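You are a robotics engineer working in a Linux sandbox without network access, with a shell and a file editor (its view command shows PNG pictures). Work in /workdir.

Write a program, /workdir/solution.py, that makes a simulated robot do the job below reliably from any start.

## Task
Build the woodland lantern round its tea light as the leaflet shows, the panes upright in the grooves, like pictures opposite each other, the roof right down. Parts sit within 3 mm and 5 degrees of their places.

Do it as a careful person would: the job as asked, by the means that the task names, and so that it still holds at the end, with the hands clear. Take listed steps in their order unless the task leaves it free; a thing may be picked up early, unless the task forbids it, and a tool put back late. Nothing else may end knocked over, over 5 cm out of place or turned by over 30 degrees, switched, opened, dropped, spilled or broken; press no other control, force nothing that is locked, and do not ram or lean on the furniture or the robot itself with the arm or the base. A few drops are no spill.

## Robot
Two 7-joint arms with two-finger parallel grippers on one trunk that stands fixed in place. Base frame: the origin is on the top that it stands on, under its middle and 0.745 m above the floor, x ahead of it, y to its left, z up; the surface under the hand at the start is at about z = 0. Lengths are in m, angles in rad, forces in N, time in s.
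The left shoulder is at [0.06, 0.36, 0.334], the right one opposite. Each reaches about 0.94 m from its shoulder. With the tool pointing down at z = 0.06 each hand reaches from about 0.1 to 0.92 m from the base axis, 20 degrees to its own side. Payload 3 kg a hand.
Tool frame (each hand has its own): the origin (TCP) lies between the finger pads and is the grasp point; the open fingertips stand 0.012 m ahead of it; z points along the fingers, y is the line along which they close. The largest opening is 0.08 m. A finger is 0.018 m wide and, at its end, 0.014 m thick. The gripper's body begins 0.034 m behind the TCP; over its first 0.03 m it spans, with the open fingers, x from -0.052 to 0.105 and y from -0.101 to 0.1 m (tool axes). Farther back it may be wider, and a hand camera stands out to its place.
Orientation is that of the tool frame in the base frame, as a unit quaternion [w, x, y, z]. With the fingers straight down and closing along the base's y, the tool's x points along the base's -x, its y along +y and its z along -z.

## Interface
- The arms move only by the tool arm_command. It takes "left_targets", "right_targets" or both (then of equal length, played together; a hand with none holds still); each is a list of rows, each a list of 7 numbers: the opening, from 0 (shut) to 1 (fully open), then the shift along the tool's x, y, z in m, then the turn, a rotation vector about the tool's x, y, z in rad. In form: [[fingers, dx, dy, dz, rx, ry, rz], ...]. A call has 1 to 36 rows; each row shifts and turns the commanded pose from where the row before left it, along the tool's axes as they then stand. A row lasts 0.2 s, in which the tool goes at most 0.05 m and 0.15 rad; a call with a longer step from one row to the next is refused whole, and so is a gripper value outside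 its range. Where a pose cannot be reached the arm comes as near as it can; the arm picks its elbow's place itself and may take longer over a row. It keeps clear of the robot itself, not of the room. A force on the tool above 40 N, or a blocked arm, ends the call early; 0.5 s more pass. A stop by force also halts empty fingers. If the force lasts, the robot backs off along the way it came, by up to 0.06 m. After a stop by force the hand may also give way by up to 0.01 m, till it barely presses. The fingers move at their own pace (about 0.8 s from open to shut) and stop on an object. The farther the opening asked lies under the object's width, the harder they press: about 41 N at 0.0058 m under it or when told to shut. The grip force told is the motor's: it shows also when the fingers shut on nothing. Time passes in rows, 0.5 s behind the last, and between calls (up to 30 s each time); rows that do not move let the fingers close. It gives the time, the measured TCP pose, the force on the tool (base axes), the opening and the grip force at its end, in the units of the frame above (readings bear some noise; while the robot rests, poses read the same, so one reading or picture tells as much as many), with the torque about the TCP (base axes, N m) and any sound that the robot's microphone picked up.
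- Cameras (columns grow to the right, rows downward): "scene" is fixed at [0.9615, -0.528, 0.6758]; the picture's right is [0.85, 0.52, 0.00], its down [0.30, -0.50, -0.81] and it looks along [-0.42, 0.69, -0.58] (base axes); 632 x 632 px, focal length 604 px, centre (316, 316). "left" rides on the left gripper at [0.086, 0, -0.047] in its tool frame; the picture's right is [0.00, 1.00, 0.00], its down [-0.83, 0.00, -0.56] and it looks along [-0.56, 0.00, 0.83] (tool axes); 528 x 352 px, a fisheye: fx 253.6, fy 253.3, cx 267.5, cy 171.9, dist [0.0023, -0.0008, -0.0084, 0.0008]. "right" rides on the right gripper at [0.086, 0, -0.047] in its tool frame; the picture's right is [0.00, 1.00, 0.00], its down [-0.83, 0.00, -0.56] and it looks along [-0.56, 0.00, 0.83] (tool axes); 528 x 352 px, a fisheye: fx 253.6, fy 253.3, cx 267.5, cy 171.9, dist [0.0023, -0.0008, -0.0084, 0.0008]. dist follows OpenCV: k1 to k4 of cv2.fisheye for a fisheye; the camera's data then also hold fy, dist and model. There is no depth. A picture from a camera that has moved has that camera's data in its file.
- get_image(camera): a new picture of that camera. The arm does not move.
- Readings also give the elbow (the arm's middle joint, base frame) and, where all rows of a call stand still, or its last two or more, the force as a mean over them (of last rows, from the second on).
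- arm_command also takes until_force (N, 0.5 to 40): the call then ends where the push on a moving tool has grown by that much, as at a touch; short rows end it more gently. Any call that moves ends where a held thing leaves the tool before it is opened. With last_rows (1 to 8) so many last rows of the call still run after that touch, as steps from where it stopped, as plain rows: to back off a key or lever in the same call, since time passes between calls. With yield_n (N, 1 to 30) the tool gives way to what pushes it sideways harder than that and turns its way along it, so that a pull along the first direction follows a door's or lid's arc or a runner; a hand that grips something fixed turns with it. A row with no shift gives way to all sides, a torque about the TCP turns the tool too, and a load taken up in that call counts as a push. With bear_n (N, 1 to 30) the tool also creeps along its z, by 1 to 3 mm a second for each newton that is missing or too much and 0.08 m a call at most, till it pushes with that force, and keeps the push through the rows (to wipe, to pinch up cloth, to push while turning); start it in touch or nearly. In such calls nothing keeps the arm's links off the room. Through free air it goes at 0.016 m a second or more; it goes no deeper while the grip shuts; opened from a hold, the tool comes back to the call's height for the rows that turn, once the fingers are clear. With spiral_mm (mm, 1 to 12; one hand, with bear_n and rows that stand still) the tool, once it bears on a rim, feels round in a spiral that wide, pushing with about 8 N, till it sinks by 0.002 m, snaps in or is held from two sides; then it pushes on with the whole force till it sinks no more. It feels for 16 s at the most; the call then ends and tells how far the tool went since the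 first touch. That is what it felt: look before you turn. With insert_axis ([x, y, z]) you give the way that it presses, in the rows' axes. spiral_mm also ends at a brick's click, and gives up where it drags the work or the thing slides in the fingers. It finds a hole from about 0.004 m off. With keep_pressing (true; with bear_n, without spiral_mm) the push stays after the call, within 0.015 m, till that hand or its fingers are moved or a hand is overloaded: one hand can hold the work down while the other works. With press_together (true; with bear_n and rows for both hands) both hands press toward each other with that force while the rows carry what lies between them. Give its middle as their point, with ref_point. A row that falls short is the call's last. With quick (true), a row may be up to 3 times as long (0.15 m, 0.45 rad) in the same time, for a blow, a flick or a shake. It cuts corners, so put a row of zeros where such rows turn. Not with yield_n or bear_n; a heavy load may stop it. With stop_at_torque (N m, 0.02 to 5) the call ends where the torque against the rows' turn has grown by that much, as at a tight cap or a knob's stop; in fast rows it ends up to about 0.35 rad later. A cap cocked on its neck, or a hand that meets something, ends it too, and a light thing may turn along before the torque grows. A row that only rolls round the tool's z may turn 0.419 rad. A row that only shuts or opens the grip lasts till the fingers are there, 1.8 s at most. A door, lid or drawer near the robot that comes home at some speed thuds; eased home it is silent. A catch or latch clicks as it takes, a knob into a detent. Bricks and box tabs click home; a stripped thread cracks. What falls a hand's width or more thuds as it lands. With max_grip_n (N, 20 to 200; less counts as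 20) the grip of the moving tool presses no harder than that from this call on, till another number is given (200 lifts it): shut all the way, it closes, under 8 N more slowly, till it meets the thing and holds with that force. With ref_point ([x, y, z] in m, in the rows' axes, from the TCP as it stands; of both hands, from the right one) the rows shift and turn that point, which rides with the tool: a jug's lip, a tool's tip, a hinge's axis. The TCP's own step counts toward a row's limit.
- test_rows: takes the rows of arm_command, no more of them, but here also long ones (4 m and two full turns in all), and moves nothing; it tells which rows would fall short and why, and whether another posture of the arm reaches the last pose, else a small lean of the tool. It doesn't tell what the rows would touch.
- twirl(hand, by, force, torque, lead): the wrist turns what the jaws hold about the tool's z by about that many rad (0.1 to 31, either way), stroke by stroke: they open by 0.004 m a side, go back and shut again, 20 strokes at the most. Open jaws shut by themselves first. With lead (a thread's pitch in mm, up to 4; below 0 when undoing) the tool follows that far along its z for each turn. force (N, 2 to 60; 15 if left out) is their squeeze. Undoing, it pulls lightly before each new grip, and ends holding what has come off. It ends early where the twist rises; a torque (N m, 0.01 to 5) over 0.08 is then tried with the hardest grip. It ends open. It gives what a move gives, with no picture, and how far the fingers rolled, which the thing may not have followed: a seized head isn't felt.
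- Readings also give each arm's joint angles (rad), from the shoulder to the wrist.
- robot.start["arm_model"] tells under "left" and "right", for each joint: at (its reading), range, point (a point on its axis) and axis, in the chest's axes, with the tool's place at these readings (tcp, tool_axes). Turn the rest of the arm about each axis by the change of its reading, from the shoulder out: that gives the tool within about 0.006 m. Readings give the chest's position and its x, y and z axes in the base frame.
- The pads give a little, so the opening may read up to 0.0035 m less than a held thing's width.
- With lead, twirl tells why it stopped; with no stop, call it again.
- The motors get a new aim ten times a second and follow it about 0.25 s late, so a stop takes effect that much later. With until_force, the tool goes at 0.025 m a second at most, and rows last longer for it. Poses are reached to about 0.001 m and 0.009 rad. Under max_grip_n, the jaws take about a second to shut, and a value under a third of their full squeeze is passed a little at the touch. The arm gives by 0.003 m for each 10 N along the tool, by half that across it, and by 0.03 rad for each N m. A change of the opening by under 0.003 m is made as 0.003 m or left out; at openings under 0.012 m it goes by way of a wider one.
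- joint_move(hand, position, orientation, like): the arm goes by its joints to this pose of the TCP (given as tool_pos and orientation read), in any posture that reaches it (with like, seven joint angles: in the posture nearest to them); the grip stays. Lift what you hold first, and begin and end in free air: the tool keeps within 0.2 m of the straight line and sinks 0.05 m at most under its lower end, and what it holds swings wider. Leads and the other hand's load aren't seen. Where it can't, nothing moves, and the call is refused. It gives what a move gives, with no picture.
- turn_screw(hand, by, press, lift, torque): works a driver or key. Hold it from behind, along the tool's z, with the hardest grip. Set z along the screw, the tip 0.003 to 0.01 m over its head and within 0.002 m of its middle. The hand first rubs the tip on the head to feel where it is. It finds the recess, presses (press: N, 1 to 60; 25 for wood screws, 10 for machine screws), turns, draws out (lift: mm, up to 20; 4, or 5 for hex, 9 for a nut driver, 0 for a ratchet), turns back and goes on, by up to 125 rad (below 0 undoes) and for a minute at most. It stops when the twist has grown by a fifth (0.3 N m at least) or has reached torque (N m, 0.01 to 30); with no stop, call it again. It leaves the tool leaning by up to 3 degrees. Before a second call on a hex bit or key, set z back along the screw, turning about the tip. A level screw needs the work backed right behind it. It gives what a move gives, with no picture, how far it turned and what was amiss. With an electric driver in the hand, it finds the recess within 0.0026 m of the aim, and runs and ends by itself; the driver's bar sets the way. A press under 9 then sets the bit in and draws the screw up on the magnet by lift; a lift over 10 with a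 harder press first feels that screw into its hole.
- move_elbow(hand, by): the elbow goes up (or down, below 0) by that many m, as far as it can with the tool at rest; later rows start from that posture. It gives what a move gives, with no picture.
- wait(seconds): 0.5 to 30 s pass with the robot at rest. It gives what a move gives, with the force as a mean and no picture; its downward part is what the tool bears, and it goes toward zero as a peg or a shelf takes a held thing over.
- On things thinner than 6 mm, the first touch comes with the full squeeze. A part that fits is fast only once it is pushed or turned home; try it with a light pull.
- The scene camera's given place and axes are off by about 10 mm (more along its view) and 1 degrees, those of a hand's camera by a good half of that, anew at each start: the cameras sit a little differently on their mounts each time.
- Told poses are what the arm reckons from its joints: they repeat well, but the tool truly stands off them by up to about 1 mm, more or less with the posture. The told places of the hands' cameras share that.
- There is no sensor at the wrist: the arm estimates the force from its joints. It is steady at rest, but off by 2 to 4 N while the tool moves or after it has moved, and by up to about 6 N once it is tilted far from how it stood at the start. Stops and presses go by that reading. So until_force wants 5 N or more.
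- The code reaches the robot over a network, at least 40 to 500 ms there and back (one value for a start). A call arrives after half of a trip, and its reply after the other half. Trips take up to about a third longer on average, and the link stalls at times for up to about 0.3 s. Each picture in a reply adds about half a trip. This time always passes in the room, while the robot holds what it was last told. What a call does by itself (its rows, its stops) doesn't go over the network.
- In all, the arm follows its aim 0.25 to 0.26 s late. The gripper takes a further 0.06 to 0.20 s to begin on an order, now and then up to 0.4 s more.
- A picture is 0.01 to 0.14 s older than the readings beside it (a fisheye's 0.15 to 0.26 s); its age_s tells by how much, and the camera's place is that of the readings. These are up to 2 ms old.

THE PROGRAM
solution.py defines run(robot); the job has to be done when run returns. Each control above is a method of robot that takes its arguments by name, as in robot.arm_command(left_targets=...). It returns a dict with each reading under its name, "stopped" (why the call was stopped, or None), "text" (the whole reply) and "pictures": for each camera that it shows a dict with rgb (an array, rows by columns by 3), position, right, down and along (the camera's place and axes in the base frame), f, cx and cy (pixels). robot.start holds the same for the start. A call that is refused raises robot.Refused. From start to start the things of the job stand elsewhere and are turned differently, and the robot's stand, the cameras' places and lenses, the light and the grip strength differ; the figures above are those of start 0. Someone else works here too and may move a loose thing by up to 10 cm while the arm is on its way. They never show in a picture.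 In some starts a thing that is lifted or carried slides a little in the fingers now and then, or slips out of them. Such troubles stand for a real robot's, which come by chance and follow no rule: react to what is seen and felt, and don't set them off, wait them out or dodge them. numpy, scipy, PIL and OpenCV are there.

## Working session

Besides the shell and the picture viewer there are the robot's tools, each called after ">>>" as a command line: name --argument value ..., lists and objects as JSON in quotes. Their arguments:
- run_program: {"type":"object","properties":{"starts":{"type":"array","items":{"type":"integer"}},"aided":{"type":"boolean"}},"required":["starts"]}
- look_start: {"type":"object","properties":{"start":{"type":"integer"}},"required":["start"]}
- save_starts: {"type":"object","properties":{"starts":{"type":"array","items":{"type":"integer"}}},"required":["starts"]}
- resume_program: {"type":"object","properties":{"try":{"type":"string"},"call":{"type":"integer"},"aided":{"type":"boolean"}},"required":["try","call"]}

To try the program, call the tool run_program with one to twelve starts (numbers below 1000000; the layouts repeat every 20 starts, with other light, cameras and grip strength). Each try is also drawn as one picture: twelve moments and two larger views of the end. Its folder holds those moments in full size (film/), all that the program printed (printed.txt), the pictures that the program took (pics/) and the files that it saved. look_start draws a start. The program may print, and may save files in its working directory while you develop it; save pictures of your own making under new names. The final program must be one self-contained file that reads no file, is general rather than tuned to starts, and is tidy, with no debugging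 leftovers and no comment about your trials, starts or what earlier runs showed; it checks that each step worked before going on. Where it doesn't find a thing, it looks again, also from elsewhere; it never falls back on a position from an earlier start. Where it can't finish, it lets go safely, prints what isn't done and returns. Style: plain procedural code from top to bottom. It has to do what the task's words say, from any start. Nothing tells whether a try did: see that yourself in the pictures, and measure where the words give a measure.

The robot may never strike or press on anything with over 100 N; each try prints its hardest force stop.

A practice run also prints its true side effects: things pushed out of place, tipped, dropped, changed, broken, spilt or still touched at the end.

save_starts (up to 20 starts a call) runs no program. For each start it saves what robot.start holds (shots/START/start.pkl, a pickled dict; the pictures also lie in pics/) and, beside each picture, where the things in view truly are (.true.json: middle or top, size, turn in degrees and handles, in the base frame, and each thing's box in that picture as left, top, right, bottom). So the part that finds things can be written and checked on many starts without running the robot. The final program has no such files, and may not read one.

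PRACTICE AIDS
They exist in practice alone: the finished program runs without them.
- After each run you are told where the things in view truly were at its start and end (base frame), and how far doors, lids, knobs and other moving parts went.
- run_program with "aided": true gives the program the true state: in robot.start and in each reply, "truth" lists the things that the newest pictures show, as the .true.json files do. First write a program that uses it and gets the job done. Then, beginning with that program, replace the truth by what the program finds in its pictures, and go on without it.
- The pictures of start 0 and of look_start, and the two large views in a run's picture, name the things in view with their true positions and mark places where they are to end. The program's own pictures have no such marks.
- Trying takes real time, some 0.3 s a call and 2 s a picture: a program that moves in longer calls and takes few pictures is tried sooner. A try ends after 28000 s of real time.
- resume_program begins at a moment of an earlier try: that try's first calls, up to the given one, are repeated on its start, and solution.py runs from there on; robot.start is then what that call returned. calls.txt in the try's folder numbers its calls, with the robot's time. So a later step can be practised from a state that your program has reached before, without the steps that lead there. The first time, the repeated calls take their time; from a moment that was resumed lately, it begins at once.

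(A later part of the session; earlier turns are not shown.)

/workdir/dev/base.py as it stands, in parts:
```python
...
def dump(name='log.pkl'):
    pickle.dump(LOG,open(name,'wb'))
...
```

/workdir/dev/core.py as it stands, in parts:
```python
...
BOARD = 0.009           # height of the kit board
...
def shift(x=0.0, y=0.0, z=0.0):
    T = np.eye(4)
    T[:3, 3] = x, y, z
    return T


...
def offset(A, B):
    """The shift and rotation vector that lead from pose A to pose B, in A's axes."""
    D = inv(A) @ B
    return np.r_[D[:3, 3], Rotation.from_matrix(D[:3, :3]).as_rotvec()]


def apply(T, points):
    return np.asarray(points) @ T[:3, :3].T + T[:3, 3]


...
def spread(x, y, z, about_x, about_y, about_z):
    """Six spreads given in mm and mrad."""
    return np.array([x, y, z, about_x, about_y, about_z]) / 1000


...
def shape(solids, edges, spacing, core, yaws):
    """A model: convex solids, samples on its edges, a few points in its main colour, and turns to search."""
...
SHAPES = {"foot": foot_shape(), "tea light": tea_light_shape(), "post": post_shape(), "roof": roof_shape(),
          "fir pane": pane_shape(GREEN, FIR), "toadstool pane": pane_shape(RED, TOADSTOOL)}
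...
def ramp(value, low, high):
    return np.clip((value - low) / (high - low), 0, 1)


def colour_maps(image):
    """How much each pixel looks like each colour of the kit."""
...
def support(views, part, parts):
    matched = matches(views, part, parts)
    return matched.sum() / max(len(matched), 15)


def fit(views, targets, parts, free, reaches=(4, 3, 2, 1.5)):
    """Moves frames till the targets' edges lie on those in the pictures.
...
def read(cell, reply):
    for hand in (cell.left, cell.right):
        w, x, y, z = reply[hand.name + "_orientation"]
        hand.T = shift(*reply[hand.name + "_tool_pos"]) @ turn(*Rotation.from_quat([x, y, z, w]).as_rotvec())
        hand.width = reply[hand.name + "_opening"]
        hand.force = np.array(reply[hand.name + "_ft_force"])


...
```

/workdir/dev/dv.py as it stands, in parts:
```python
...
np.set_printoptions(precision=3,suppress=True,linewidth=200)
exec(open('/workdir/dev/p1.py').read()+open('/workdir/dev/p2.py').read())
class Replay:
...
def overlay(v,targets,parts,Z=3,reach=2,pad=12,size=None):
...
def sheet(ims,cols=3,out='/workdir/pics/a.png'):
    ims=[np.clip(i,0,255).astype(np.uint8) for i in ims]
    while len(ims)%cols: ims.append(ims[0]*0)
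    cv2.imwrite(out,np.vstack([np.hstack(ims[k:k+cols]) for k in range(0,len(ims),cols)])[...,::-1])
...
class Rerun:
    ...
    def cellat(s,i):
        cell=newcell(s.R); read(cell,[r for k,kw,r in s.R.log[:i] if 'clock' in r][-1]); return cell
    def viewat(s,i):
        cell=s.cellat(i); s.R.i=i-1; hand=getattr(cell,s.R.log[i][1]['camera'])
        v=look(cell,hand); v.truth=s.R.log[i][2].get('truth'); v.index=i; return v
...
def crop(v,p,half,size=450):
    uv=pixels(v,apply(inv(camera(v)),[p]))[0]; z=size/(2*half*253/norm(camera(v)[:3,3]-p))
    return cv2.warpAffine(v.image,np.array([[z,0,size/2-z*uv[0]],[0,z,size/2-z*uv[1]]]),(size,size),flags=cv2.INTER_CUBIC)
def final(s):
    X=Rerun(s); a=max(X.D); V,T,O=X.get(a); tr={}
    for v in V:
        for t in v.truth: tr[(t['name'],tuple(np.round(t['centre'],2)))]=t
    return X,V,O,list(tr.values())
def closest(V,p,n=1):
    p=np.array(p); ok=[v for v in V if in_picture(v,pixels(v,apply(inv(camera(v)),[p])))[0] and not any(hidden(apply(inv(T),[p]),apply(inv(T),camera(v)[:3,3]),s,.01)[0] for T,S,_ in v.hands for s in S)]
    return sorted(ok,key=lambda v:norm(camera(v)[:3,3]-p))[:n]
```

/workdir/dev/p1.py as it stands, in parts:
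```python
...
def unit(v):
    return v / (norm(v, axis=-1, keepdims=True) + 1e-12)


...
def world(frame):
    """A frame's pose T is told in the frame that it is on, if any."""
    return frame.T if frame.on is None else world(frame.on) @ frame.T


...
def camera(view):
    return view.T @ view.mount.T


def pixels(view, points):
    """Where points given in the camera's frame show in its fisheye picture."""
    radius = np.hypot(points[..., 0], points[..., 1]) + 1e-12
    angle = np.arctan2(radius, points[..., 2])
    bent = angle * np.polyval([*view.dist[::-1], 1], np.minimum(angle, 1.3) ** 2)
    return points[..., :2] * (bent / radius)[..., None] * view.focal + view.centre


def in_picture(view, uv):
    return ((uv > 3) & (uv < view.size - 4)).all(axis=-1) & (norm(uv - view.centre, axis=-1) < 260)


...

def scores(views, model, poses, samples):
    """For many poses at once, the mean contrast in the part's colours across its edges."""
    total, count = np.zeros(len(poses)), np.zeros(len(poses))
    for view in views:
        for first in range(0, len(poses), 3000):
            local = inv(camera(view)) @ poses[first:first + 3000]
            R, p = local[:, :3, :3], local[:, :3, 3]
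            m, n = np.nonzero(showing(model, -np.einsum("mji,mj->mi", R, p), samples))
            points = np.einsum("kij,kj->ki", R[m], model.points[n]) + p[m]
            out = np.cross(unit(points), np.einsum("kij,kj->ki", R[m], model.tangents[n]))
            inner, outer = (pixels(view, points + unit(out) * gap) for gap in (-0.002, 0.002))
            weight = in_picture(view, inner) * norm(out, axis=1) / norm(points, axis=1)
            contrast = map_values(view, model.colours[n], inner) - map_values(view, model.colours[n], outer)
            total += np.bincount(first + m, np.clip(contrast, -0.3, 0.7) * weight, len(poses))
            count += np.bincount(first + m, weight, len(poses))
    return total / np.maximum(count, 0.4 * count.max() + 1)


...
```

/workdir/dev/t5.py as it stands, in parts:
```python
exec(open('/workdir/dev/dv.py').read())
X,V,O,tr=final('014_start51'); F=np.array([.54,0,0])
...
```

View /workdir/pics/a.png

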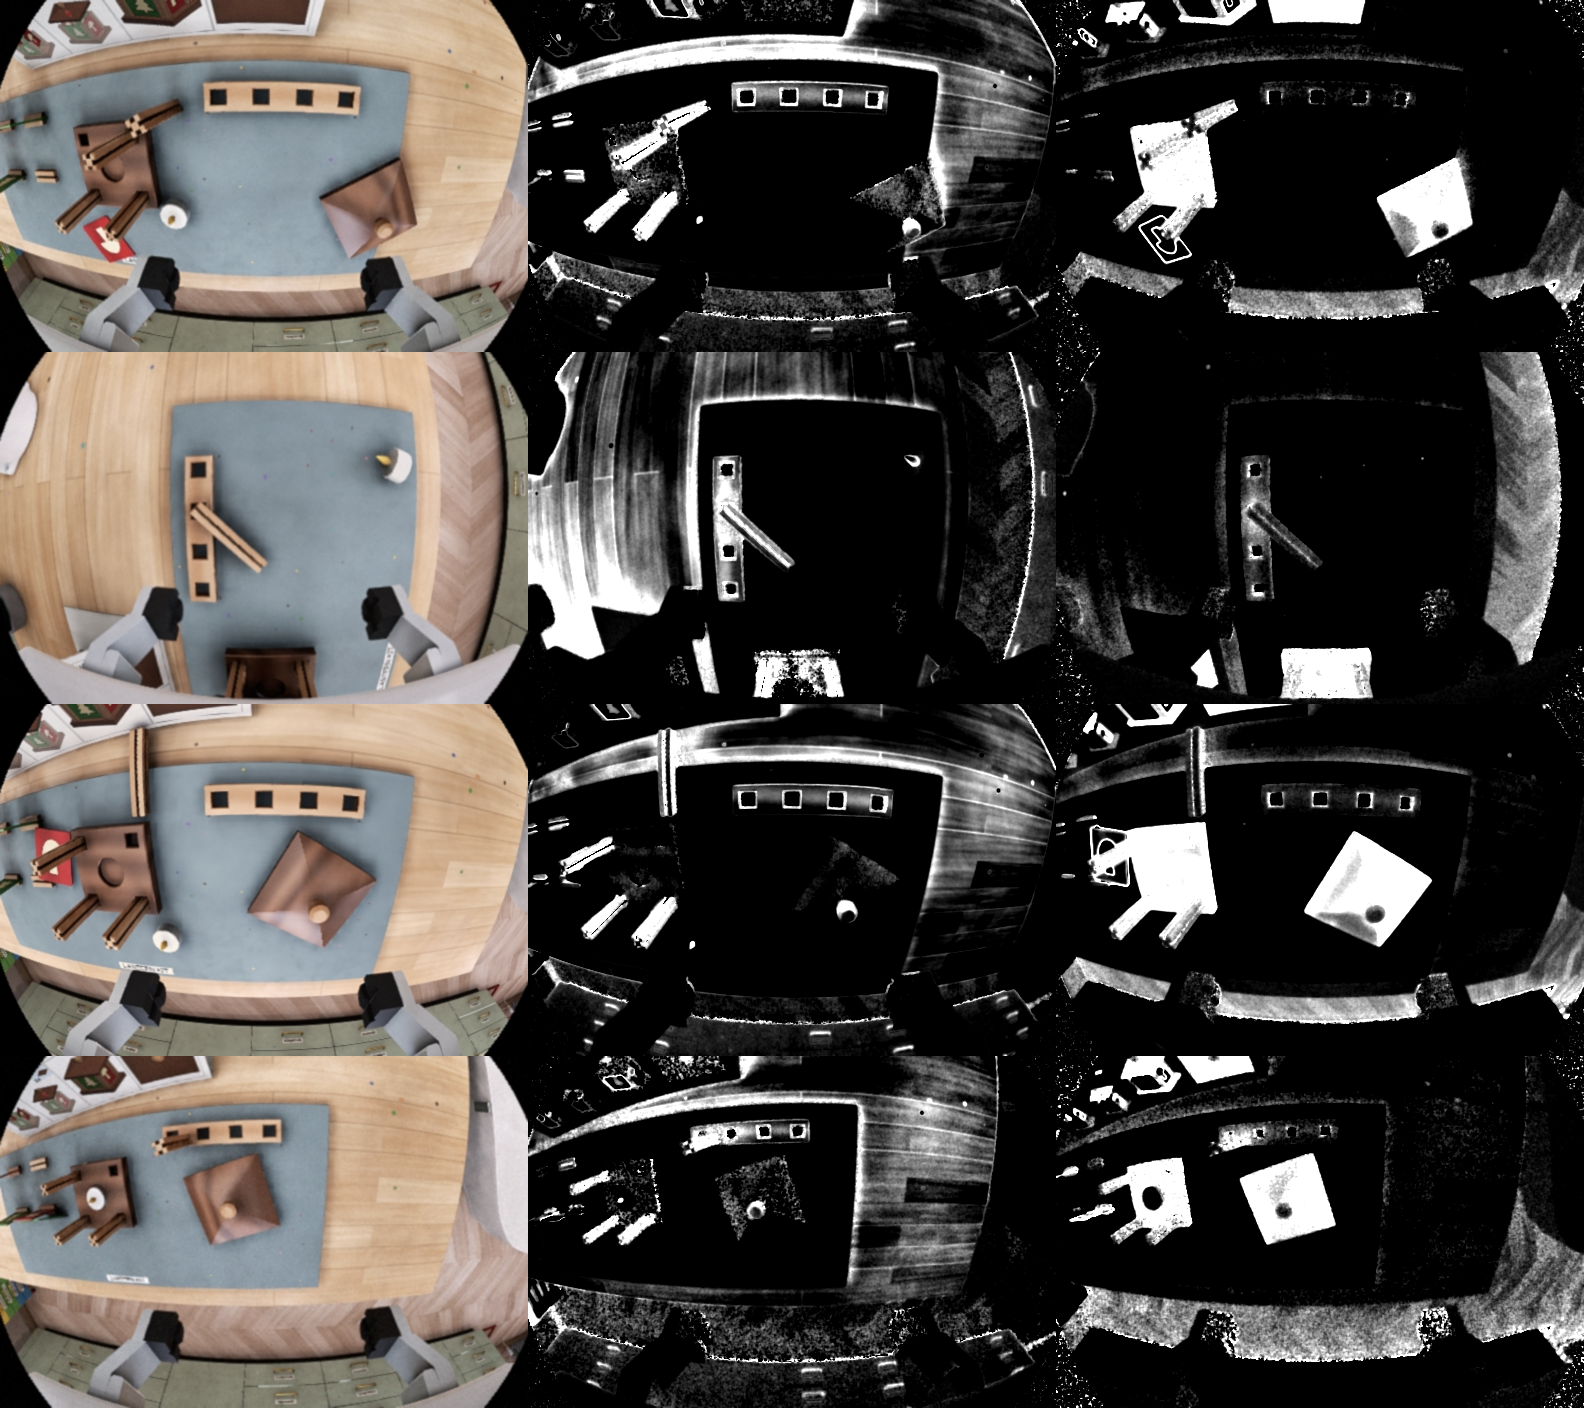

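```bash
cd /workdir && cat >> dev/dv.py <<'EOF'
def firstviews(X,V):
    """the earliest views from the same poses"""
    out=[]
    for v in V:
        cam=X.R.log[v.index][1]['camera']; best=None
        for i,(k,kw,r) in enumerate(X.R.log[:70]):
            if k=='get_image' and kw['camera']==cam:
                d=norm(offset(getattr(X.cellat(i),cam).T,v.told))
                if best is None or d<best[0]: best=(d,i)
        w=X.viewat(best[1]); w.mount=v.mount; w.d=best[0]; out.append(w)
    return out
EOF
cat > dev/z.py <<'EOF'
exec(open('/workdir/dev/dv.py').read())
ims=[]
def change(a,b):
    k=np.ones((3,3),np.uint8)
    a=np.log(a+20); b=np.log(b+20)
    a=a-np.median((a-b)[:220,100:430],axis=(0,1)).astype(np.float32)
    d=np.maximum(np.maximum(a-cv2.dilate(b,k),cv2.erode(b,k)-a),0).max(axis=2)
    return ramp(d,0.04,0.2)
for s,ks in (('014_start44',(0,2)),('014_start45',(1,3)),('014_start46',(2,1)),('014_start43',(3,6))):
    X,V,O,tr=final(s); W=firstviews(X,V); print(np.round([w.d*1e3 for w in W],1))
    for k in ks:
        v=V[k]; ims+=[v.image, np.dstack([change(v.image,W[k].image)]*3)*255]
sheet([cv2.resize(i.astype(np.float32),None,fx=.85,fy=.85,interpolation=cv2.INTER_AREA) for i in ims],4)
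EOF
python3 dev/z.py
```

```text
[ 9.1  3.5  2.1  2.6  3.9 10.3  5.   6.9]
[11.9  7.8  9.4  6.6  7.1 11.3  4.   4.6]
[ 9.2 11.1  8.1  8.5 13.4 15.  15.8 17.4]
[16.8  4.9  5.   3.6  3.   9.6 11.   8.3]
```

View /workdir/pics/a.png

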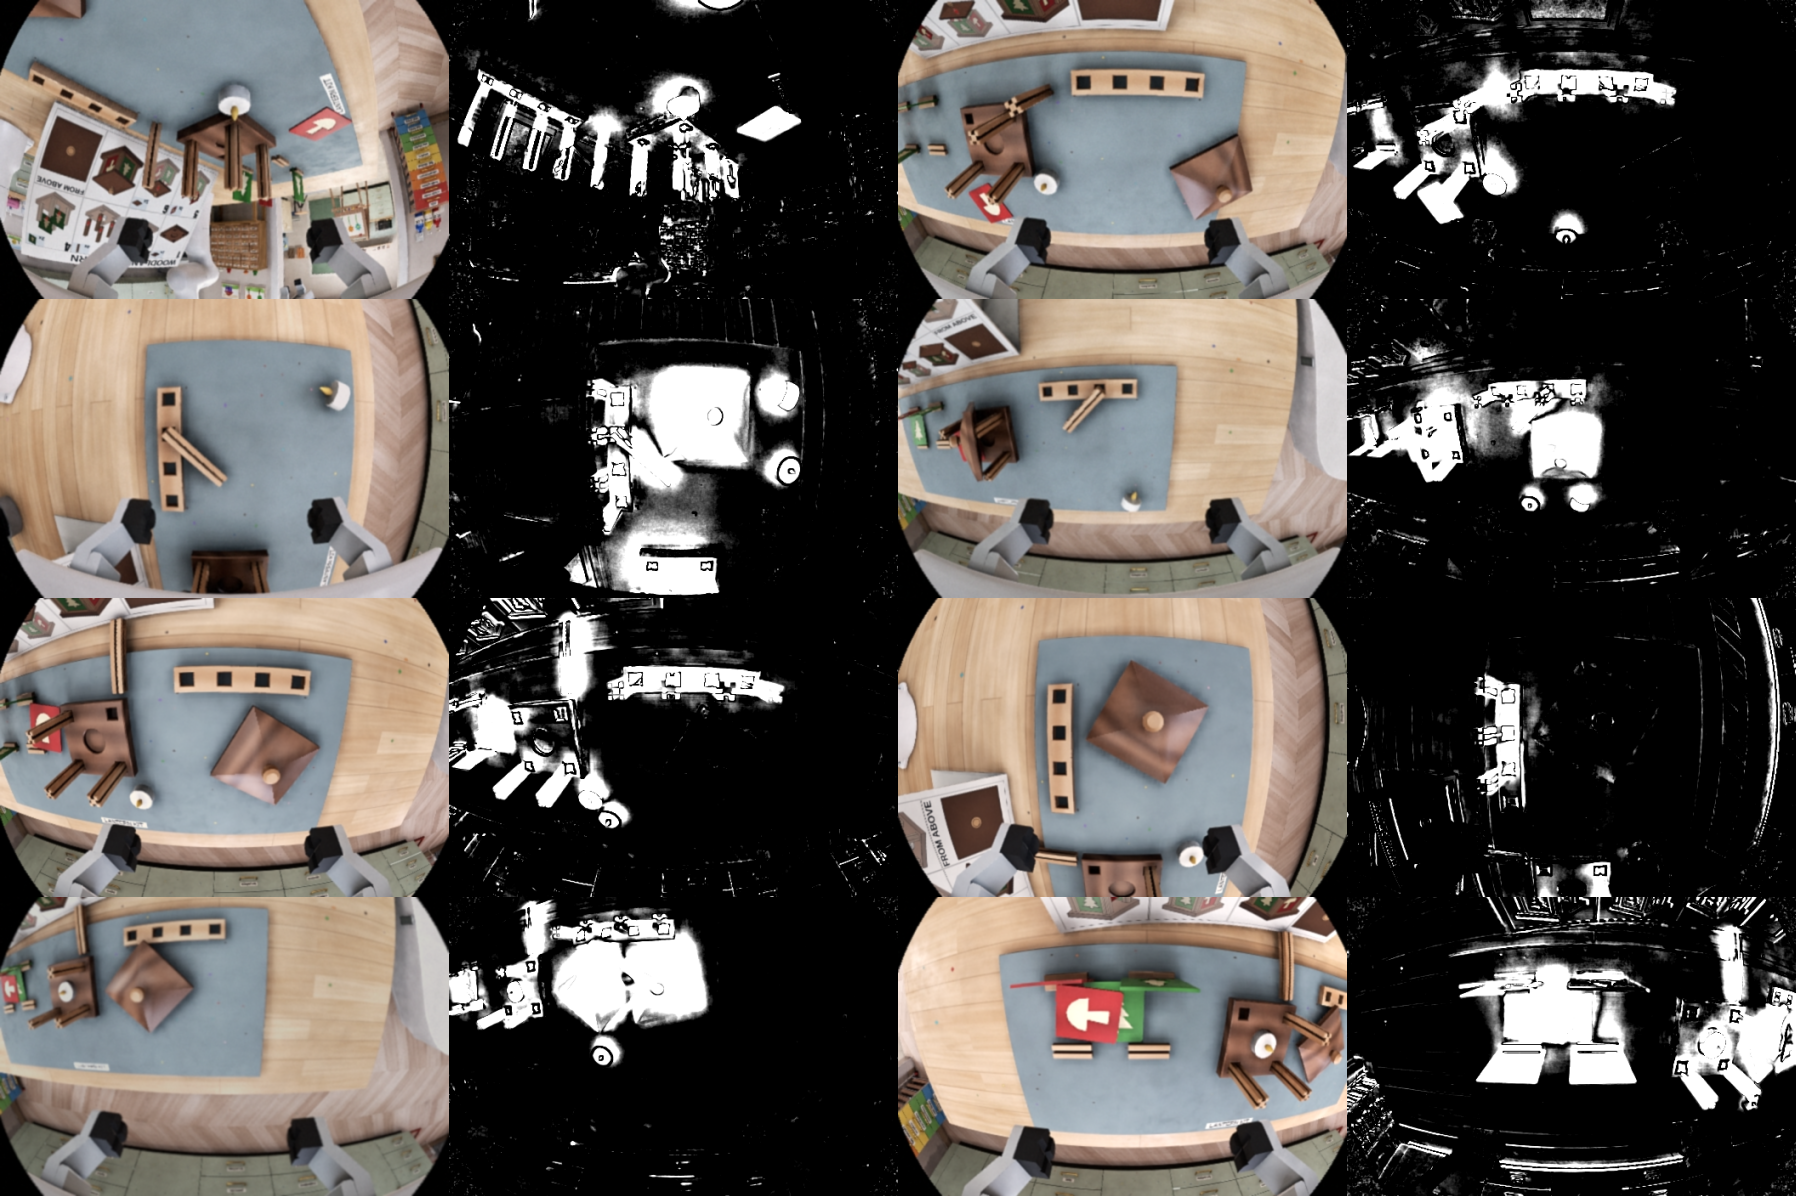

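```bash
cd /workdir && cat > dev/fs.py <<'EOF'
exec(open('/workdir/dev/dv.py').read())
import os
NAMES={'electric tea light':'tea light','grooved post':'post','fir pane':'fir pane','toadstool pane':'toadstool pane','lantern roof':'roof'}
def dataset():
    if os.path.exists('/workdir/dev/fallen.pkl'): return pickle.load(open('/workdir/dev/fallen.pkl','rb'))
    D={}
    for s in [40,41,43,44,45,46,47,48,49,50,51]:
        X,V,O,tr=final(f'014_start{s}')
        O=[o for o in O if any(norm(apply(o.T,SHAPES[o.name].middle)-t['centre'])<.006 for t in tr)]
        miss=[(NAMES[t['name']],np.array(t['centre']),t['tilt']) for t in tr if t['name'] in NAMES and not any(norm(apply(o.T,SHAPES[o.name].middle)-t['centre'])<.006 for o in O)]
        for v in V: v.maps=None; v.truth=None; v.image=v.image.astype(np.float16)
        D[s]=(V,O,miss)
    pickle.dump(D,open('/workdir/dev/fallen.pkl','wb')); return D
def load(D,s):
    V,O,miss=D[s]
    for v in V: v.image=v.image.astype(np.float32); v.maps=colour_maps(v.image)
    return V,O,miss
EOF
cat > dev/z.py <<'EOF'
exec(open('/workdir/dev/fs.py').read())
D=dataset(); ims=[]
for s in D:
    V,O,miss=load(D,s)
    c=[m for m in miss if m[0]=='post'][0][1]
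    for v in closest(V,c,4)[::3]:
        im=crop(v,c,0.07,220); ims.append(im)
        r=np.log(im+8)[...,0]; ims.append(np.dstack([ramp(r,4.9,4.4)]*3)*255)
sheet(ims,8)
EOF
python3 dev/z.py
```

```text
/workdir/dev/z.py:8: RuntimeWarning: invalid value encountered in log
  r=np.log(im+8)[...,0]; ims.append(np.dstack([ramp(r,4.9,4.4)]*3)*255)
<string>:36: RuntimeWarning: invalid value encountered in cast
```

View /workdir/pics/a.png

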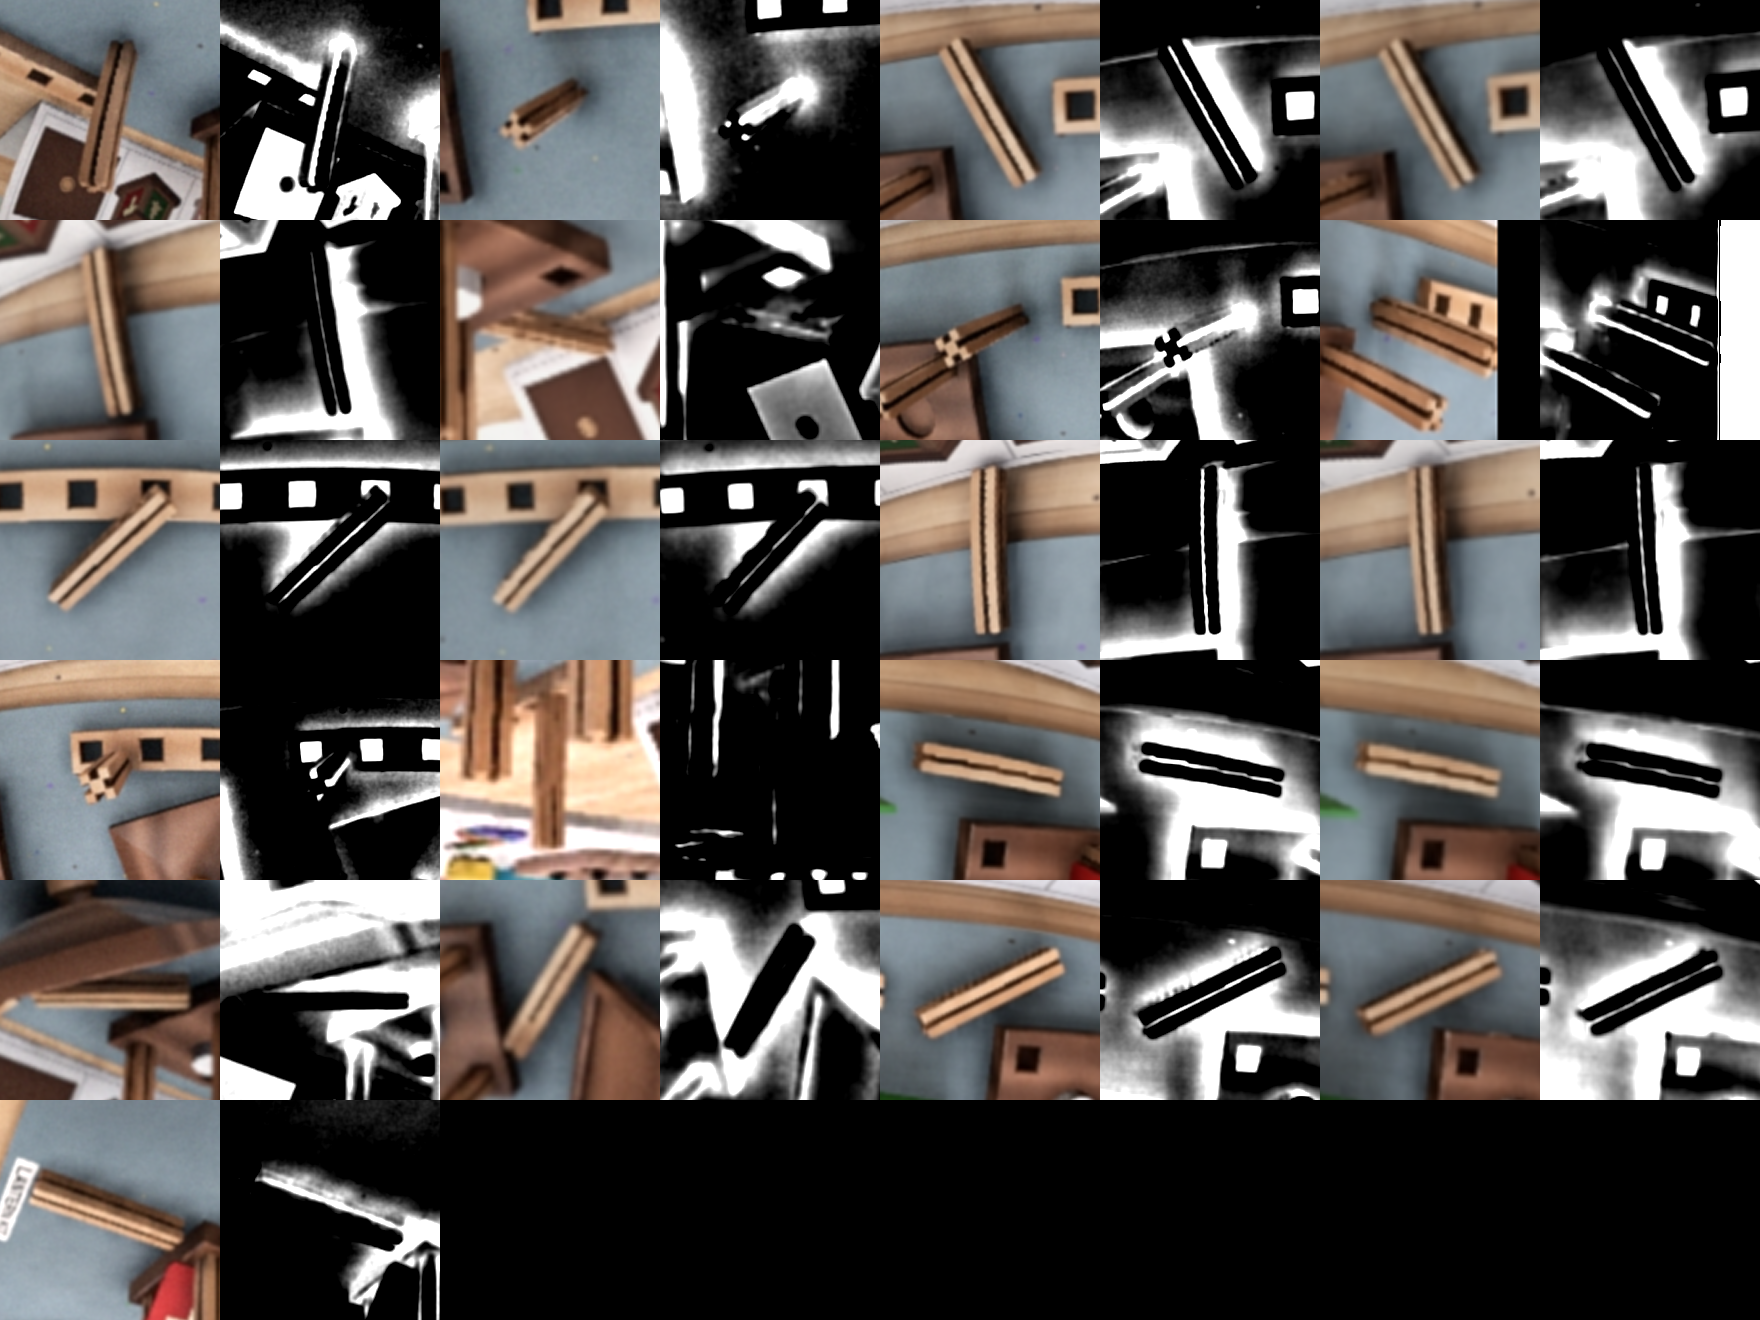

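```bash
cd /workdir && python3 - <<'EOF'
import re
s=open('dev/p1.py').read()
s=s.replace('''def scores(views, model, poses, samples):''','''def scores(views, model, poses, samples, gap=0.002):''')
s=s.replace('''inner, outer = (pixels(view, points + unit(out) * gap) for gap in (-0.002, 0.002))''','''inner, outer = (pixels(view, points + unit(out) * side) for side in (-gap, gap))''')
open('dev/p1.py','w').write(s)
EOF
cat > dev/fp.py <<'EOF'
exec(open('/workdir/dev/fs.py').read())
def grooves(image):
    green=np.log(image[...,1]+8)
    warm=np.log(image[...,0]+8)-np.log(image[...,2]+8)
    line=cv2.morphologyEx(green,cv2.MORPH_BLACKHAT,np.ones((7,7),np.uint8))
    return cv2.dilate(ramp(line,0.15,0.35)*ramp(warm,0.5,0.7),np.ones((7,7),np.uint8))
def spots_of(views,name,parts):
    model=SHAPES[name]; colour=model.core[0]
    spots=np.mgrid[0.24:0.86:0.006,-0.56:0.6:0.006,0.009:0.15:0.008].reshape(3,-1).T
    total,seen=np.zeros((2,len(spots)))
    for view in views:
        m=grooves(view.image) if name=='post' else view.maps[colour]
        known=np.zeros(m.shape,np.uint8)
        for p in parts:
            uv=pixels(view,apply(inv(camera(view))@world(p),SHAPES[p.name].points))
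            hull=cv2.convexHull(np.int32(uv)); cv2.fillConvexPoly(known,hull,1); cv2.polylines(known,[hull],True,1,5)
        uv=pixels(view,apply(inv(camera(view)),spots))
        u,v=np.clip(np.rint(uv),0,view.size-1).astype(int).T
        ok=in_picture(view,uv)&(known[v,u]==0)
        total+=m[v,u]*ok; seen+=ok
    return spots,total/(seen+1.5)
if __name__=='__main__' and len(sys.argv)>1 and sys.argv[1]=='spots':
    D=dataset()
    for s in D:
        V,O,miss=load(D,s)
        for name,c,tilt in miss:
            t=time.time(); P,w=spots_of(V,name,O); F=O[0].T[:3,3]
            keep=P[:,0]>F[0]-0.135-0.5*P[:,2]-(P[:,1]>F[1]+.3)*1; P,w=P[keep],w[keep]
            d=norm(P-c,axis=1); R={'post':.05,'roof':.07,'tea light':.025}.get(name,.055)
            print(s,name[:5],tilt,*[f'{(w[d<R]>th).sum()}/{(w>th).sum()}' for th in (.3,.4,.5,.6)],'top500',(d[np.argsort(-w)[:500]]<R).sum(),round(time.time()-t,1))
EOF
python3 dev/fp.py spots
```

```text
40 post 0 487/5147 297/1500 210/587 139/240 top500 197 0.4
40 fir p 82 665/1065 481/565 364/385 146/147 top500 446 0.3
40 toads 104 516/864 370/440 278/301 157/157 top500 402 0.3
40 roof 7 2160/42915 1778/15540 1482/5209 948/1772 top500 332 0.3
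41 tea l 15 83/10890 59/3427 34/1240 19/394 top500 27 0.3
41 post 90 478/7176 323/2568 238/1302 172/626 top500 148 0.3
41 toads 90 588/823 372/420 242/257 125/131 top500 435 0.3
41 fir p 15 388/441 213/215 125/125 65/65 top500 432 0.3
41 roof 140 3318/25330 2879/8175 2222/3500 1705/2329 top500 473 0.3
43 post 90 428/3410 244/889 117/325 71/142 top500 163 0.3
43 toads 89 700/1039 537/646 369/406 139/142 top500 444 0.3
43 fir p 82 332/490 262/336 176/202 84/94 top500 336 0.3
43 roof 5 3491/24851 2955/8024 2348/3644 1769/2032 top500 479 0.3
44 tea l 0 115/15527 87/4877 69/1665 40/423 top500 43 0.3
44 post 0 531/4463 345/1194 286/580 164/254 top500 264 0.3
44 fir p 6 269/286 96/96 41/41 17/17 top500 443 0.3
44 toads 90 385/600 249/290 161/166 70/72 top500 348 0.3
45 tea l 90 82/17946 63/5627 56/1883 43/272 top500 45 0.3
45 post 80 389/3495 230/1026 120/544 61/196 top500 106 0.3
45 toads 90 243/320 140/159 111/118 46/46 top500 300 0.3
45 fir p 98 589/850 370/444 124/143 11/11 top500 416 0.3
45 roof 54 2202/24517 1296/5917 1036/2066 564/887 top500 337 0.3
46 post 90 273/2642 189/1070 126/481 83/218 top500 129 0.3
46 fir p 6 235/262 72/72 24/24 4/4 top500 423 0.3
46 toads 92 652/1161 510/659 417/466 275/280 top500 443 0.3
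46 roof 0 3149/32882 2627/12067 2024/3645 1504/1695 top500 484 0.3
47 post 0 536/7593 344/2681 249/1038 166/474 top500 172 0.3
47 fir p 164 127/161 26/26 6/6 0/0 top500 390 0.3
47 toads 6 148/184 57/67 17/18 3/3 top500 168 0.3
48 tea l 0 147/12182 105/3522 74/1220 49/226 top500 56 0.3
48 post 90 236/5533 162/1471 109/510 52/160 top500 109 0.4
48 toads 0 381/527 213/275 165/202 66/71 top500 374 0.3
48 fir p 90 222/239 88/90 51/51 10/10 top500 419 0.3
49 post 90 268/3245 128/1301 63/511 17/180 top500 62 0.3
49 fir p 167 334/764 141/223 60/91 13/17 top500 247 0.3
49 toads 5 184/325 90/119 55/57 34/34 top500 254 0.3
49 fir p 0 305/764 92/223 36/91 4/17 top500 217 0.3
49 roof 140 3647/36318 3010/13739 2512/4588 2210/2583 top500 482 0.3
50 post 90 284/8955 200/2225 148/951 85/408 top500 101 0.3
50 fir p 90 549/715 324/395 204/217 140/140 top500 407 0.3
50 toads 0 329/446 143/152 74/79 44/46 top500 349 0.3
50 roof 140 3227/48548 2508/17893 2238/5812 1856/2624 top500 450 0.3
51 post 90 267/2771 154/623 82/273 55/115 top500 128 0.4
51 fir p 87 670/1032 522/591 416/430 294/296 top500 465 0.3
51 toads 50 180/292 100/137 55/77 2/2 top500 212 0.3
51 roof 0 3042/24462 2548/7311 2011/2842 1516/1744 top500 485 0.3
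```

```bash
cd /workdir && cat > dev/fq.py <<'EOF'
exec(open('/workdir/dev/fp.py').read().split("if __name__")[0])
rng=np.random.default_rng(0)
CUBE=Rotation.create_group('O')
def stack(R,p):
    T=np.tile(np.eye(4),(len(p),1,1)); T[:,:3,:3]=R.as_matrix(); T[:,:3,3]=p; return T
def fallen(views,name,parts,N=6000):
    model=SHAPES[name]; F=parts[0].T[:3,3]
    P,w=spots_of(views,name,parts); keep=P[:,0]>F[0]-0.135-0.5*P[:,2]-(P[:,1]>F[1]+.3)*1; P,w=P[keep],w[keep]
    spots=P[np.argsort(-w)[:500]]
    mid=np.array(model.middle); centre=shift(*-mid)
    p=spots[rng.integers(500,size=N)]+rng.normal(0,.004,(N,3))
    flat=stack(Rotation.from_rotvec(np.outer(rng.uniform(0,2*np.pi,N),(0,0,1)))*CUBE[rng.integers(24,size=N)],p)
    flat[:,2,3]=BOARD-(flat[:,2,:3]@(model.corners-mid).T).min(axis=1)
    poses=np.r_[flat,stack(Rotation.random(N,random_state=rng),p)]
    big=.003 if name in('post','tea light') else .006
    poses=poses[np.argsort(-scores(views,model,poses@centre,60,big))]
    for count,size,gap in ((200,1,big),(60,.5,big*.7),(20,.25,.002)):
        poses=poses[:count]
        for _ in range(5):
            n=count*10; noise=rng.normal(0,size,(n,6))*(rng.random((n,6))<.5); noise[::10]=0
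            tries=np.repeat(poses,10,axis=0)@stack(Rotation.from_rotvec(noise[:,3:]*.2),noise[:,:3]*.01)
            sc=scores(views,model,tries@centre,100,gap).reshape(count,10)
            poses=tries.reshape(count,10,4,4)[np.arange(count),sc.argmax(axis=1)]
        o=np.argsort(-sc.max(axis=1)); poses=poses[o]
    return poses@centre,sc.max(axis=1)[o]
if __name__=='__main__':
    D=dataset(); ims=[]
    for s in D:
        V,O,miss=load(D,s)
        for name,c,tilt in miss:
            if sys.argv[1] not in name: continue
            t=time.time(); poses,sc=fallen(V,name,O); res=[]; t1=time.time()-t
            for T,x in list(zip(poses,sc))[:10]:
                part=Record(name=name,T=T,on=None); close=closest(V,apply(T,SHAPES[name].middle),4)
                if not close: continue
                fit(close,[part],O,[(part,T,spread(5,5,5,100,100,100))],(5,4,3,2,1.5))
                res.append((support(close,part,O),norm(apply(part.T,SHAPES[name].middle)-c)*1e3,np.degrees(np.arccos(part.T[2,2])),x,part,close))
            b=max(res,key=lambda r:r[0])
            print(s,name[:5],'tilt',tilt,f'best {b[0]:.2f} err {b[1]:.1f} tilt {b[2]:.0f} |',*[f'{r[0]:.2f}/{r[1]:.0f}' for r in res],f'{t1:.1f} {time.time()-t:.1f}')
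            ims+=[overlay(v,[b[4]],O,size=(220,220)) for v in b[5][:2]]
    sheet(ims,8)
EOF
python3 dev/fq.py post; python3 dev/fq.py roof;  python3 dev/fq.py tea; python3 dev/fq.py pane
```

```text
40 post tilt 0 best 0.80 err 0.6 tilt 180 | 0.79/1 0.80/1 0.80/1 0.79/1 0.80/1 0.80/1 0.80/1 0.78/1 0.79/1 0.80/1 2.3 2.8
41 post tilt 90 best 0.66 err 1.6 tilt 90 | 0.64/2 0.64/4 0.65/2 0.65/2 0.66/2 0.66/2 0.65/2 0.60/14 0.65/2 0.66/2 2.3 2.7
43 post tilt 90 best 0.59 err 0.3 tilt 90 | 0.57/0 0.58/0 0.57/0 0.58/0 0.59/0 0.56/0 0.58/0 0.56/0 0.59/0 0.59/0 2.2 2.7
44 post tilt 0 best 0.87 err 0.7 tilt 180 | 0.87/1 0.85/1 0.86/1 0.85/1 0.86/1 0.84/1 0.86/1 0.86/1 0.84/1 0.85/1 2.2 2.6
45 post tilt 80 best 0.69 err 1.1 tilt 100 | 0.69/1 0.58/14 0.59/12 0.60/13 0.69/1 0.69/1 0.68/1 0.27/59 0.65/4 0.32/46 2.2 2.7
46 post tilt 90 best 0.57 err 4.4 tilt 90 | 0.50/3 0.50/2 0.47/3 0.54/2 0.50/1 0.48/2 0.57/4 0.46/3 0.50/1 0.50/5 2.2 2.7
47 post tilt 0 best 0.73 err 1.7 tilt 1 | 0.73/2 0.71/2 0.72/2 0.72/2 0.67/1 0.68/11 0.72/2 0.62/9 0.71/2 0.70/2 2.0 2.4
48 post tilt 90 best 0.64 err 1.7 tilt 90 | 0.00/432 0.07/429 0.64/2 0.63/2 0.63/2 0.61/1 0.64/5 0.64/6 0.60/5 0.59/1 2.0 2.4
49 post tilt 90 best 0.49 err 6.1 tilt 90 | 0.49/6 0.44/4 0.37/19 0.27/127 0.37/41 0.39/19 0.29/20 0.39/22 0.48/3 0.37/18 2.1 2.6
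50 post tilt 90 best 0.84 err 1.2 tilt 90 | 0.76/1 0.75/1 0.83/1 0.75/1 0.84/1 0.81/1 0.74/1 0.75/1 0.75/1 0.75/1 2.3 2.7
51 post tilt 90 best 0.68 err 1.3 tilt 90 | 0.65/1 0.68/2 0.65/1 0.65/1 0.63/4 0.68/1 0.66/1 0.64/1 0.60/4 0.59/4 2.2 2.6
40 roof tilt 7 best 0.67 err 1.1 tilt 7 | 0.26/107 0.46/107 0.47/107 0.34/107 0.27/107 0.31/107 0.28/106 0.66/1 0.44/106 0.67/1 1.4 1.8
41 roof tilt 140 best 0.75 err 0.6 tilt 140 | 0.74/1 0.75/1 0.61/42 0.74/1 0.74/1 0.74/1 0.74/1 0.74/1 0.74/1 0.74/1 1.5 1.9
43 roof tilt 5 best 0.84 err 0.7 tilt 5 | 0.84/1 0.84/1 0.84/1 0.84/1 0.84/1 0.84/1 0.84/1 0.84/1 0.84/1 0.84/1 1.4 2.0
45 roof tilt 54 best 0.37 err 40.9 tilt 99 | 0.31/57 0.27/36 0.32/41 0.36/41 0.37/41 0.27/37 0.35/41 0.35/42 0.30/42 0.36/73 1.5 1.9
46 roof tilt 0 best 0.86 err 1.1 tilt 1 | 0.86/1 0.85/1 0.86/1 0.85/1 0.85/1 0.86/1 0.86/1 0.86/1 0.85/1 0.86/1 1.5 2.0
49 roof tilt 140 best 0.79 err 0.4 tilt 140 | 0.77/1 0.79/0 0.63/42 0.64/42 0.78/1 0.78/0 0.79/1 0.79/0 0.79/0 0.64/42 1.5 2.0
50 roof tilt 140 best 0.73 err 1.8 tilt 140 | 0.72/2 0.72/2 0.71/2 0.71/2 0.73/2 0.73/2 0.71/2 0.72/2 0.52/42 0.73/2 1.5 2.0
51 roof tilt 0 best 0.94 err 1.0 tilt 0 | 0.94/1 0.94/1 0.93/1 0.94/1 0.93/1 0.94/1 0.94/1 0.94/1 0.93/1 0.93/1 1.6 2.1
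41 tea l tilt 15 best 0.92 err 1.6 tilt 14 | 0.92/2 0.91/2 0.89/2 0.89/2 0.88/2 0.91/2 0.89/2 0.87/2 0.89/2 0.90/2 1.4 1.7
44 tea l tilt 0 best 0.93 err 1.2 tilt 3 | 0.90/1 0.89/1 0.92/0 0.88/1 0.86/1 0.90/0 0.90/0 0.90/0 0.89/1 0.93/1 1.3 1.9
45 tea l tilt 90 best 0.69 err 4.2 tilt 98 | 0.69/5 0.56/7 0.56/7 0.62/5 0.59/4 0.69/4 0.37/25 0.37/16 0.61/3 0.42/24 1.4 1.8
48 tea l tilt 0 best 0.84 err 2.1 tilt 3 | 0.72/2 0.82/2 0.79/2 0.78/2 0.81/2 0.84/2 0.80/2 0.76/2 0.84/2 0.82/2 1.4 1.9
40 fir p tilt 82 best 0.93 err 1.1 tilt 82 | 0.93/1 0.93/1 0.93/1 0.93/1 0.93/1 0.93/1 0.93/1 0.93/1 0.93/1 0.93/1 2.3 2.8
40 toads tilt 104 best 0.99 err 1.6 tilt 104 | 0.99/2 0.99/2 0.99/2 0.99/2 0.99/2 0.99/2 0.66/2 0.99/2 0.66/2 0.66/2 2.2 2.6
41 toads tilt 90 best 0.88 err 0.6 tilt 90 | 0.88/1 0.87/1 0.87/1 0.87/1 0.87/1 0.87/1 0.60/1 0.60/1 0.88/1 0.60/1 2.2 2.6
41 fir p tilt 15 best 0.71 err 1.9 tilt 14 | 0.71/2 0.71/2 0.70/2 0.71/2 0.57/1 0.70/2 0.62/2 0.59/1 0.60/2 0.70/2 2.2 2.6
43 toads tilt 89 best 0.93 err 1.3 tilt 89 | 0.92/1 0.93/1 0.91/1 0.91/1 0.91/62 0.93/1 0.92/1 0.93/1 0.91/62 0.91/62 2.1 2.6
43 fir p tilt 82 best 0.42 err 0.3 tilt 82 | 0.00/70 0.42/0 0.27/35 0.27/34 0.27/35 0.24/39 0.26/35 0.26/37 0.21/45 0.23/31 2.2 2.6
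44 fir p tilt 6 best 0.80 err 1.5 tilt 5 | 0.80/2 0.80/1 0.79/2 0.79/2 0.80/1 0.65/1 0.64/1 0.80/1 0.65/1 0.79/2 2.1 2.5
44 toads tilt 90 best 0.77 err 0.7 tilt 90 | 0.76/1 0.77/1 0.76/1 0.77/1 0.76/1 0.76/1 0.77/1 0.77/1 0.77/1 0.77/1 2.3 2.8
45 toads tilt 90 best 0.69 err 1.4 tilt 90 | 0.00/232 0.00/233 0.40/231 0.52/236 0.00/232 0.44/2 0.63/2 0.46/2 0.66/2 0.69/1 2.3 2.6
45 fir p tilt 98 best 0.89 err 1.1 tilt 98 | 0.89/1 0.89/1 0.89/1 0.89/1 0.59/1 0.60/1 0.60/1 0.60/0 0.89/1 0.89/1 2.3 2.8
46 fir p tilt 6 best 0.77 err 0.7 tilt 6 | 0.59/1 0.58/1 0.71/2 0.59/1 0.74/1 0.58/1 0.77/1 0.74/1 0.58/1 0.77/1 2.3 2.7
46 toads tilt 92 best 0.96 err 1.1 tilt 92 | 0.96/1 0.96/1 0.94/1 0.94/1 0.96/1 0.95/1 0.94/1 0.94/1 0.95/1 0.96/1 2.5 3.0
47 fir p tilt 164 best 0.74 err 0.7 tilt 164 | 0.73/1 0.73/1 0.73/1 0.73/1 0.74/1 0.73/1 0.74/1 0.74/1 0.73/1 0.73/1 2.2 2.7
47 toads tilt 6 best 0.59 err 0.6 tilt 7 | 0.52/0 0.54/0 0.49/7 0.47/7 0.47/7 0.49/7 0.59/1 0.49/7 0.58/1 0.47/7 2.3 2.8
48 toads tilt 0 best 0.80 err 1.4 tilt 0 | 0.75/2 0.80/1 0.75/2 0.76/1 0.75/2 0.79/2 0.79/2 0.75/1 0.77/2 0.79/2 2.3 2.8
48 fir p tilt 90 best 0.83 err 1.7 tilt 90 | 0.83/2 0.82/2 0.83/2 0.81/2 0.81/2 0.83/2 0.83/2 0.83/2 0.82/2 0.81/2 2.2 2.7
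49 fir p tilt 167 best 0.61 err 0.6 tilt 168 | 0.60/1 0.60/1 0.59/1 0.44/1 0.43/1 0.58/1 0.59/1 0.54/86 0.61/1 0.43/1 2.4 2.9
49 toads tilt 5 best 0.52 err 1.5 tilt 5 | 0.52/1 0.52/1 0.52/1 0.52/1 0.51/2 0.51/2 0.52/1 0.52/1 0.51/2 0.52/1 2.2 2.7
49 fir p tilt 0 best 0.61 err 84.0 tilt 168 | 0.59/84 0.60/84 0.59/84 0.59/84 0.61/84 0.44/84 0.43/84 0.59/84 0.60/84 0.60/84 2.2 2.7
50 fir p tilt 90 best 0.79 err 0.3 tilt 90 | 0.77/0 0.77/0 0.77/0 0.76/0 0.77/0 0.77/0 0.76/0 0.76/0 0.62/0 0.79/0 2.2 2.6
50 toads tilt 0 best 0.97 err 1.2 tilt 0 | 0.97/1 0.96/1 0.96/1 0.96/1 0.96/1 0.95/1 0.94/1 0.96/1 0.96/1 0.95/1 2.0 2.4
51 fir p tilt 87 best 0.88 err 1.9 tilt 87 | 0.88/2 0.88/2 0.88/2 0.86/2 0.87/2 0.87/2 0.87/2 0.87/2 0.86/2 0.67/2 2.2 2.6
51 toads tilt 50 best 0.89 err 1.4 tilt 50 | 0.89/1 0.88/1 0.87/1 0.87/1 0.89/1 0.88/1 0.67/1 0.85/1 0.62/1 0.41/11 2.1 2.5
```

```bash
cd /workdir && ls runs/014_start44 runs/014_start44/film | head -40; python3 - <<'EOF'
import cv2,glob,numpy as np
f=sorted(glob.glob('/workdir/runs/014_start44/film/*'))
a=[cv2.imread(x) for x in (f[2],f[5],f[8])]
print([x.shape for x in a])
cv2.imwrite('/workdir/pics/a.png',np.hstack([cv2.resize(x,(620,int(620*x.shape[0]/x.shape[1]))) for x in a]))
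import pickle
L=pickle.load(open('/workdir/runs/014_start44/log.pkl','rb'))
print(L[0][2]['arm_model']['left']); print(L[1][2]['text']); print([k for k in L[1][2]])
EOF
```

```text
runs/014_start44:
calls.txt
drawn.pkl
film
film.png
log.pkl
log.txt
pics
printed.txt
solution.py

runs/014_start44/film:
00_0s.png
01_20s.png
02_40s.png
03_52s.png
04_88s.png
05_107s.png
06_131s.png
07_154s.png
08_182s.png
09_207s.png
10_246s.png
11_273s.png
[(400, 640, 3), (400, 640, 3), (400, 640, 3)]
{'at': [0.06545, 0.11327, 0.05114, 2.0169, -0.00646, 1.01037, 0.12043], 'range': [[-2.86234, 2.86234], [-1.72788, 1.72788], [-2.86234, 2.86234], [0.10472, 3.03687], [-2.86234, 2.86234], [-0.57596, 3.12414], [-3.64774, 2.07694]], 'point': [[0.06, 0.36, 0.0], [0.06, 0.36, 0.0], [0.0956, 0.3577, 0.314], [0.177, 0.3481, 0.3047], [0.5437, 0.3045, 0.1709], [0.5437, 0.3045, 0.1709], [0.6312, 0.2939, 0.0641]], 'axis': [[0.0, 0.0, -1.0], [0.0654, 0.9979, 0.0], [-0.1127, 0.0074, -0.9936], [0.1161, 0.9932, -0.0058], [-0.8416, 0.1015, 0.5305], [0.1195, 0.9928, -0.0003], [-0.0012, 0.0004, 1.0]], 'slides': [False, False, False, False, False, False, False], 'tcp': [0.6313, 0.2939, -0.0359], 'tool_axes': [[-1.0, -0.0005, -0.0012], [-0.0005, 1.0, -0.0004], [0.0012, -0.0004, -1.0]]}
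clock: 1.5
left_tool_pos: [0.4798, 0.2793, 0.3103]
left_orientation: [-0.098, -0.002, 0.995, 0.001]
left_ft_force: [2.0, -1.6, -0.7]
left_ft_torque: [0.31, 0.2, -0.15]
left_opening: 0.08
left_grasp_force: 0.0
left_joint angles: [0.093, -0.223, 0.079, 2.344, 0.052, 1.216, 0.148]
left_elbow: [0.0691, 0.353, 0.6602]
right_tool_pos: [0.5704, -0.2799, 0.2724]
right_orientation: [0.0, 0.0, 1.0, 0.0]
right_ft_force: [-0.1, -0.1, -0.2]
right_ft_torque: [0.0, 0.0, -0.02]
right_opening: 0.08
right_grasp_force: 0.1
right_joint angles: [0.082, -0.021, 0.073, 2.258, 0.002, 0.906, 0.154]
right_elbow: [0.1349, -0.3479, 0.652]
left joints allow a turn about the tool's z of: [3.84, -1.92]
chest position: [0.0, 0.0001, 0.3341]
chest axes: [[1.0, 0.0, 0.0], [0.0, 1.0, 0.0], [0.0, 0.0, 1.0]]
['stopped', 'text', 'clock', 'left_tool_pos', 'left_orientation', 'left_ft_force', 'left_ft_torque', 'left_opening', 'left_grasp_force', 'left_joint angles', 'left_elbow', 'right_tool_pos', 'right_orientation', 'right_ft_force', 'right_ft_torque', 'right_opening', 'right_grasp_force', 'right_joint angles', 'right_elbow', "left joints allow a turn about the tool's z of", 'chest position', 'chest axes', 'truth', 'pictures']
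```

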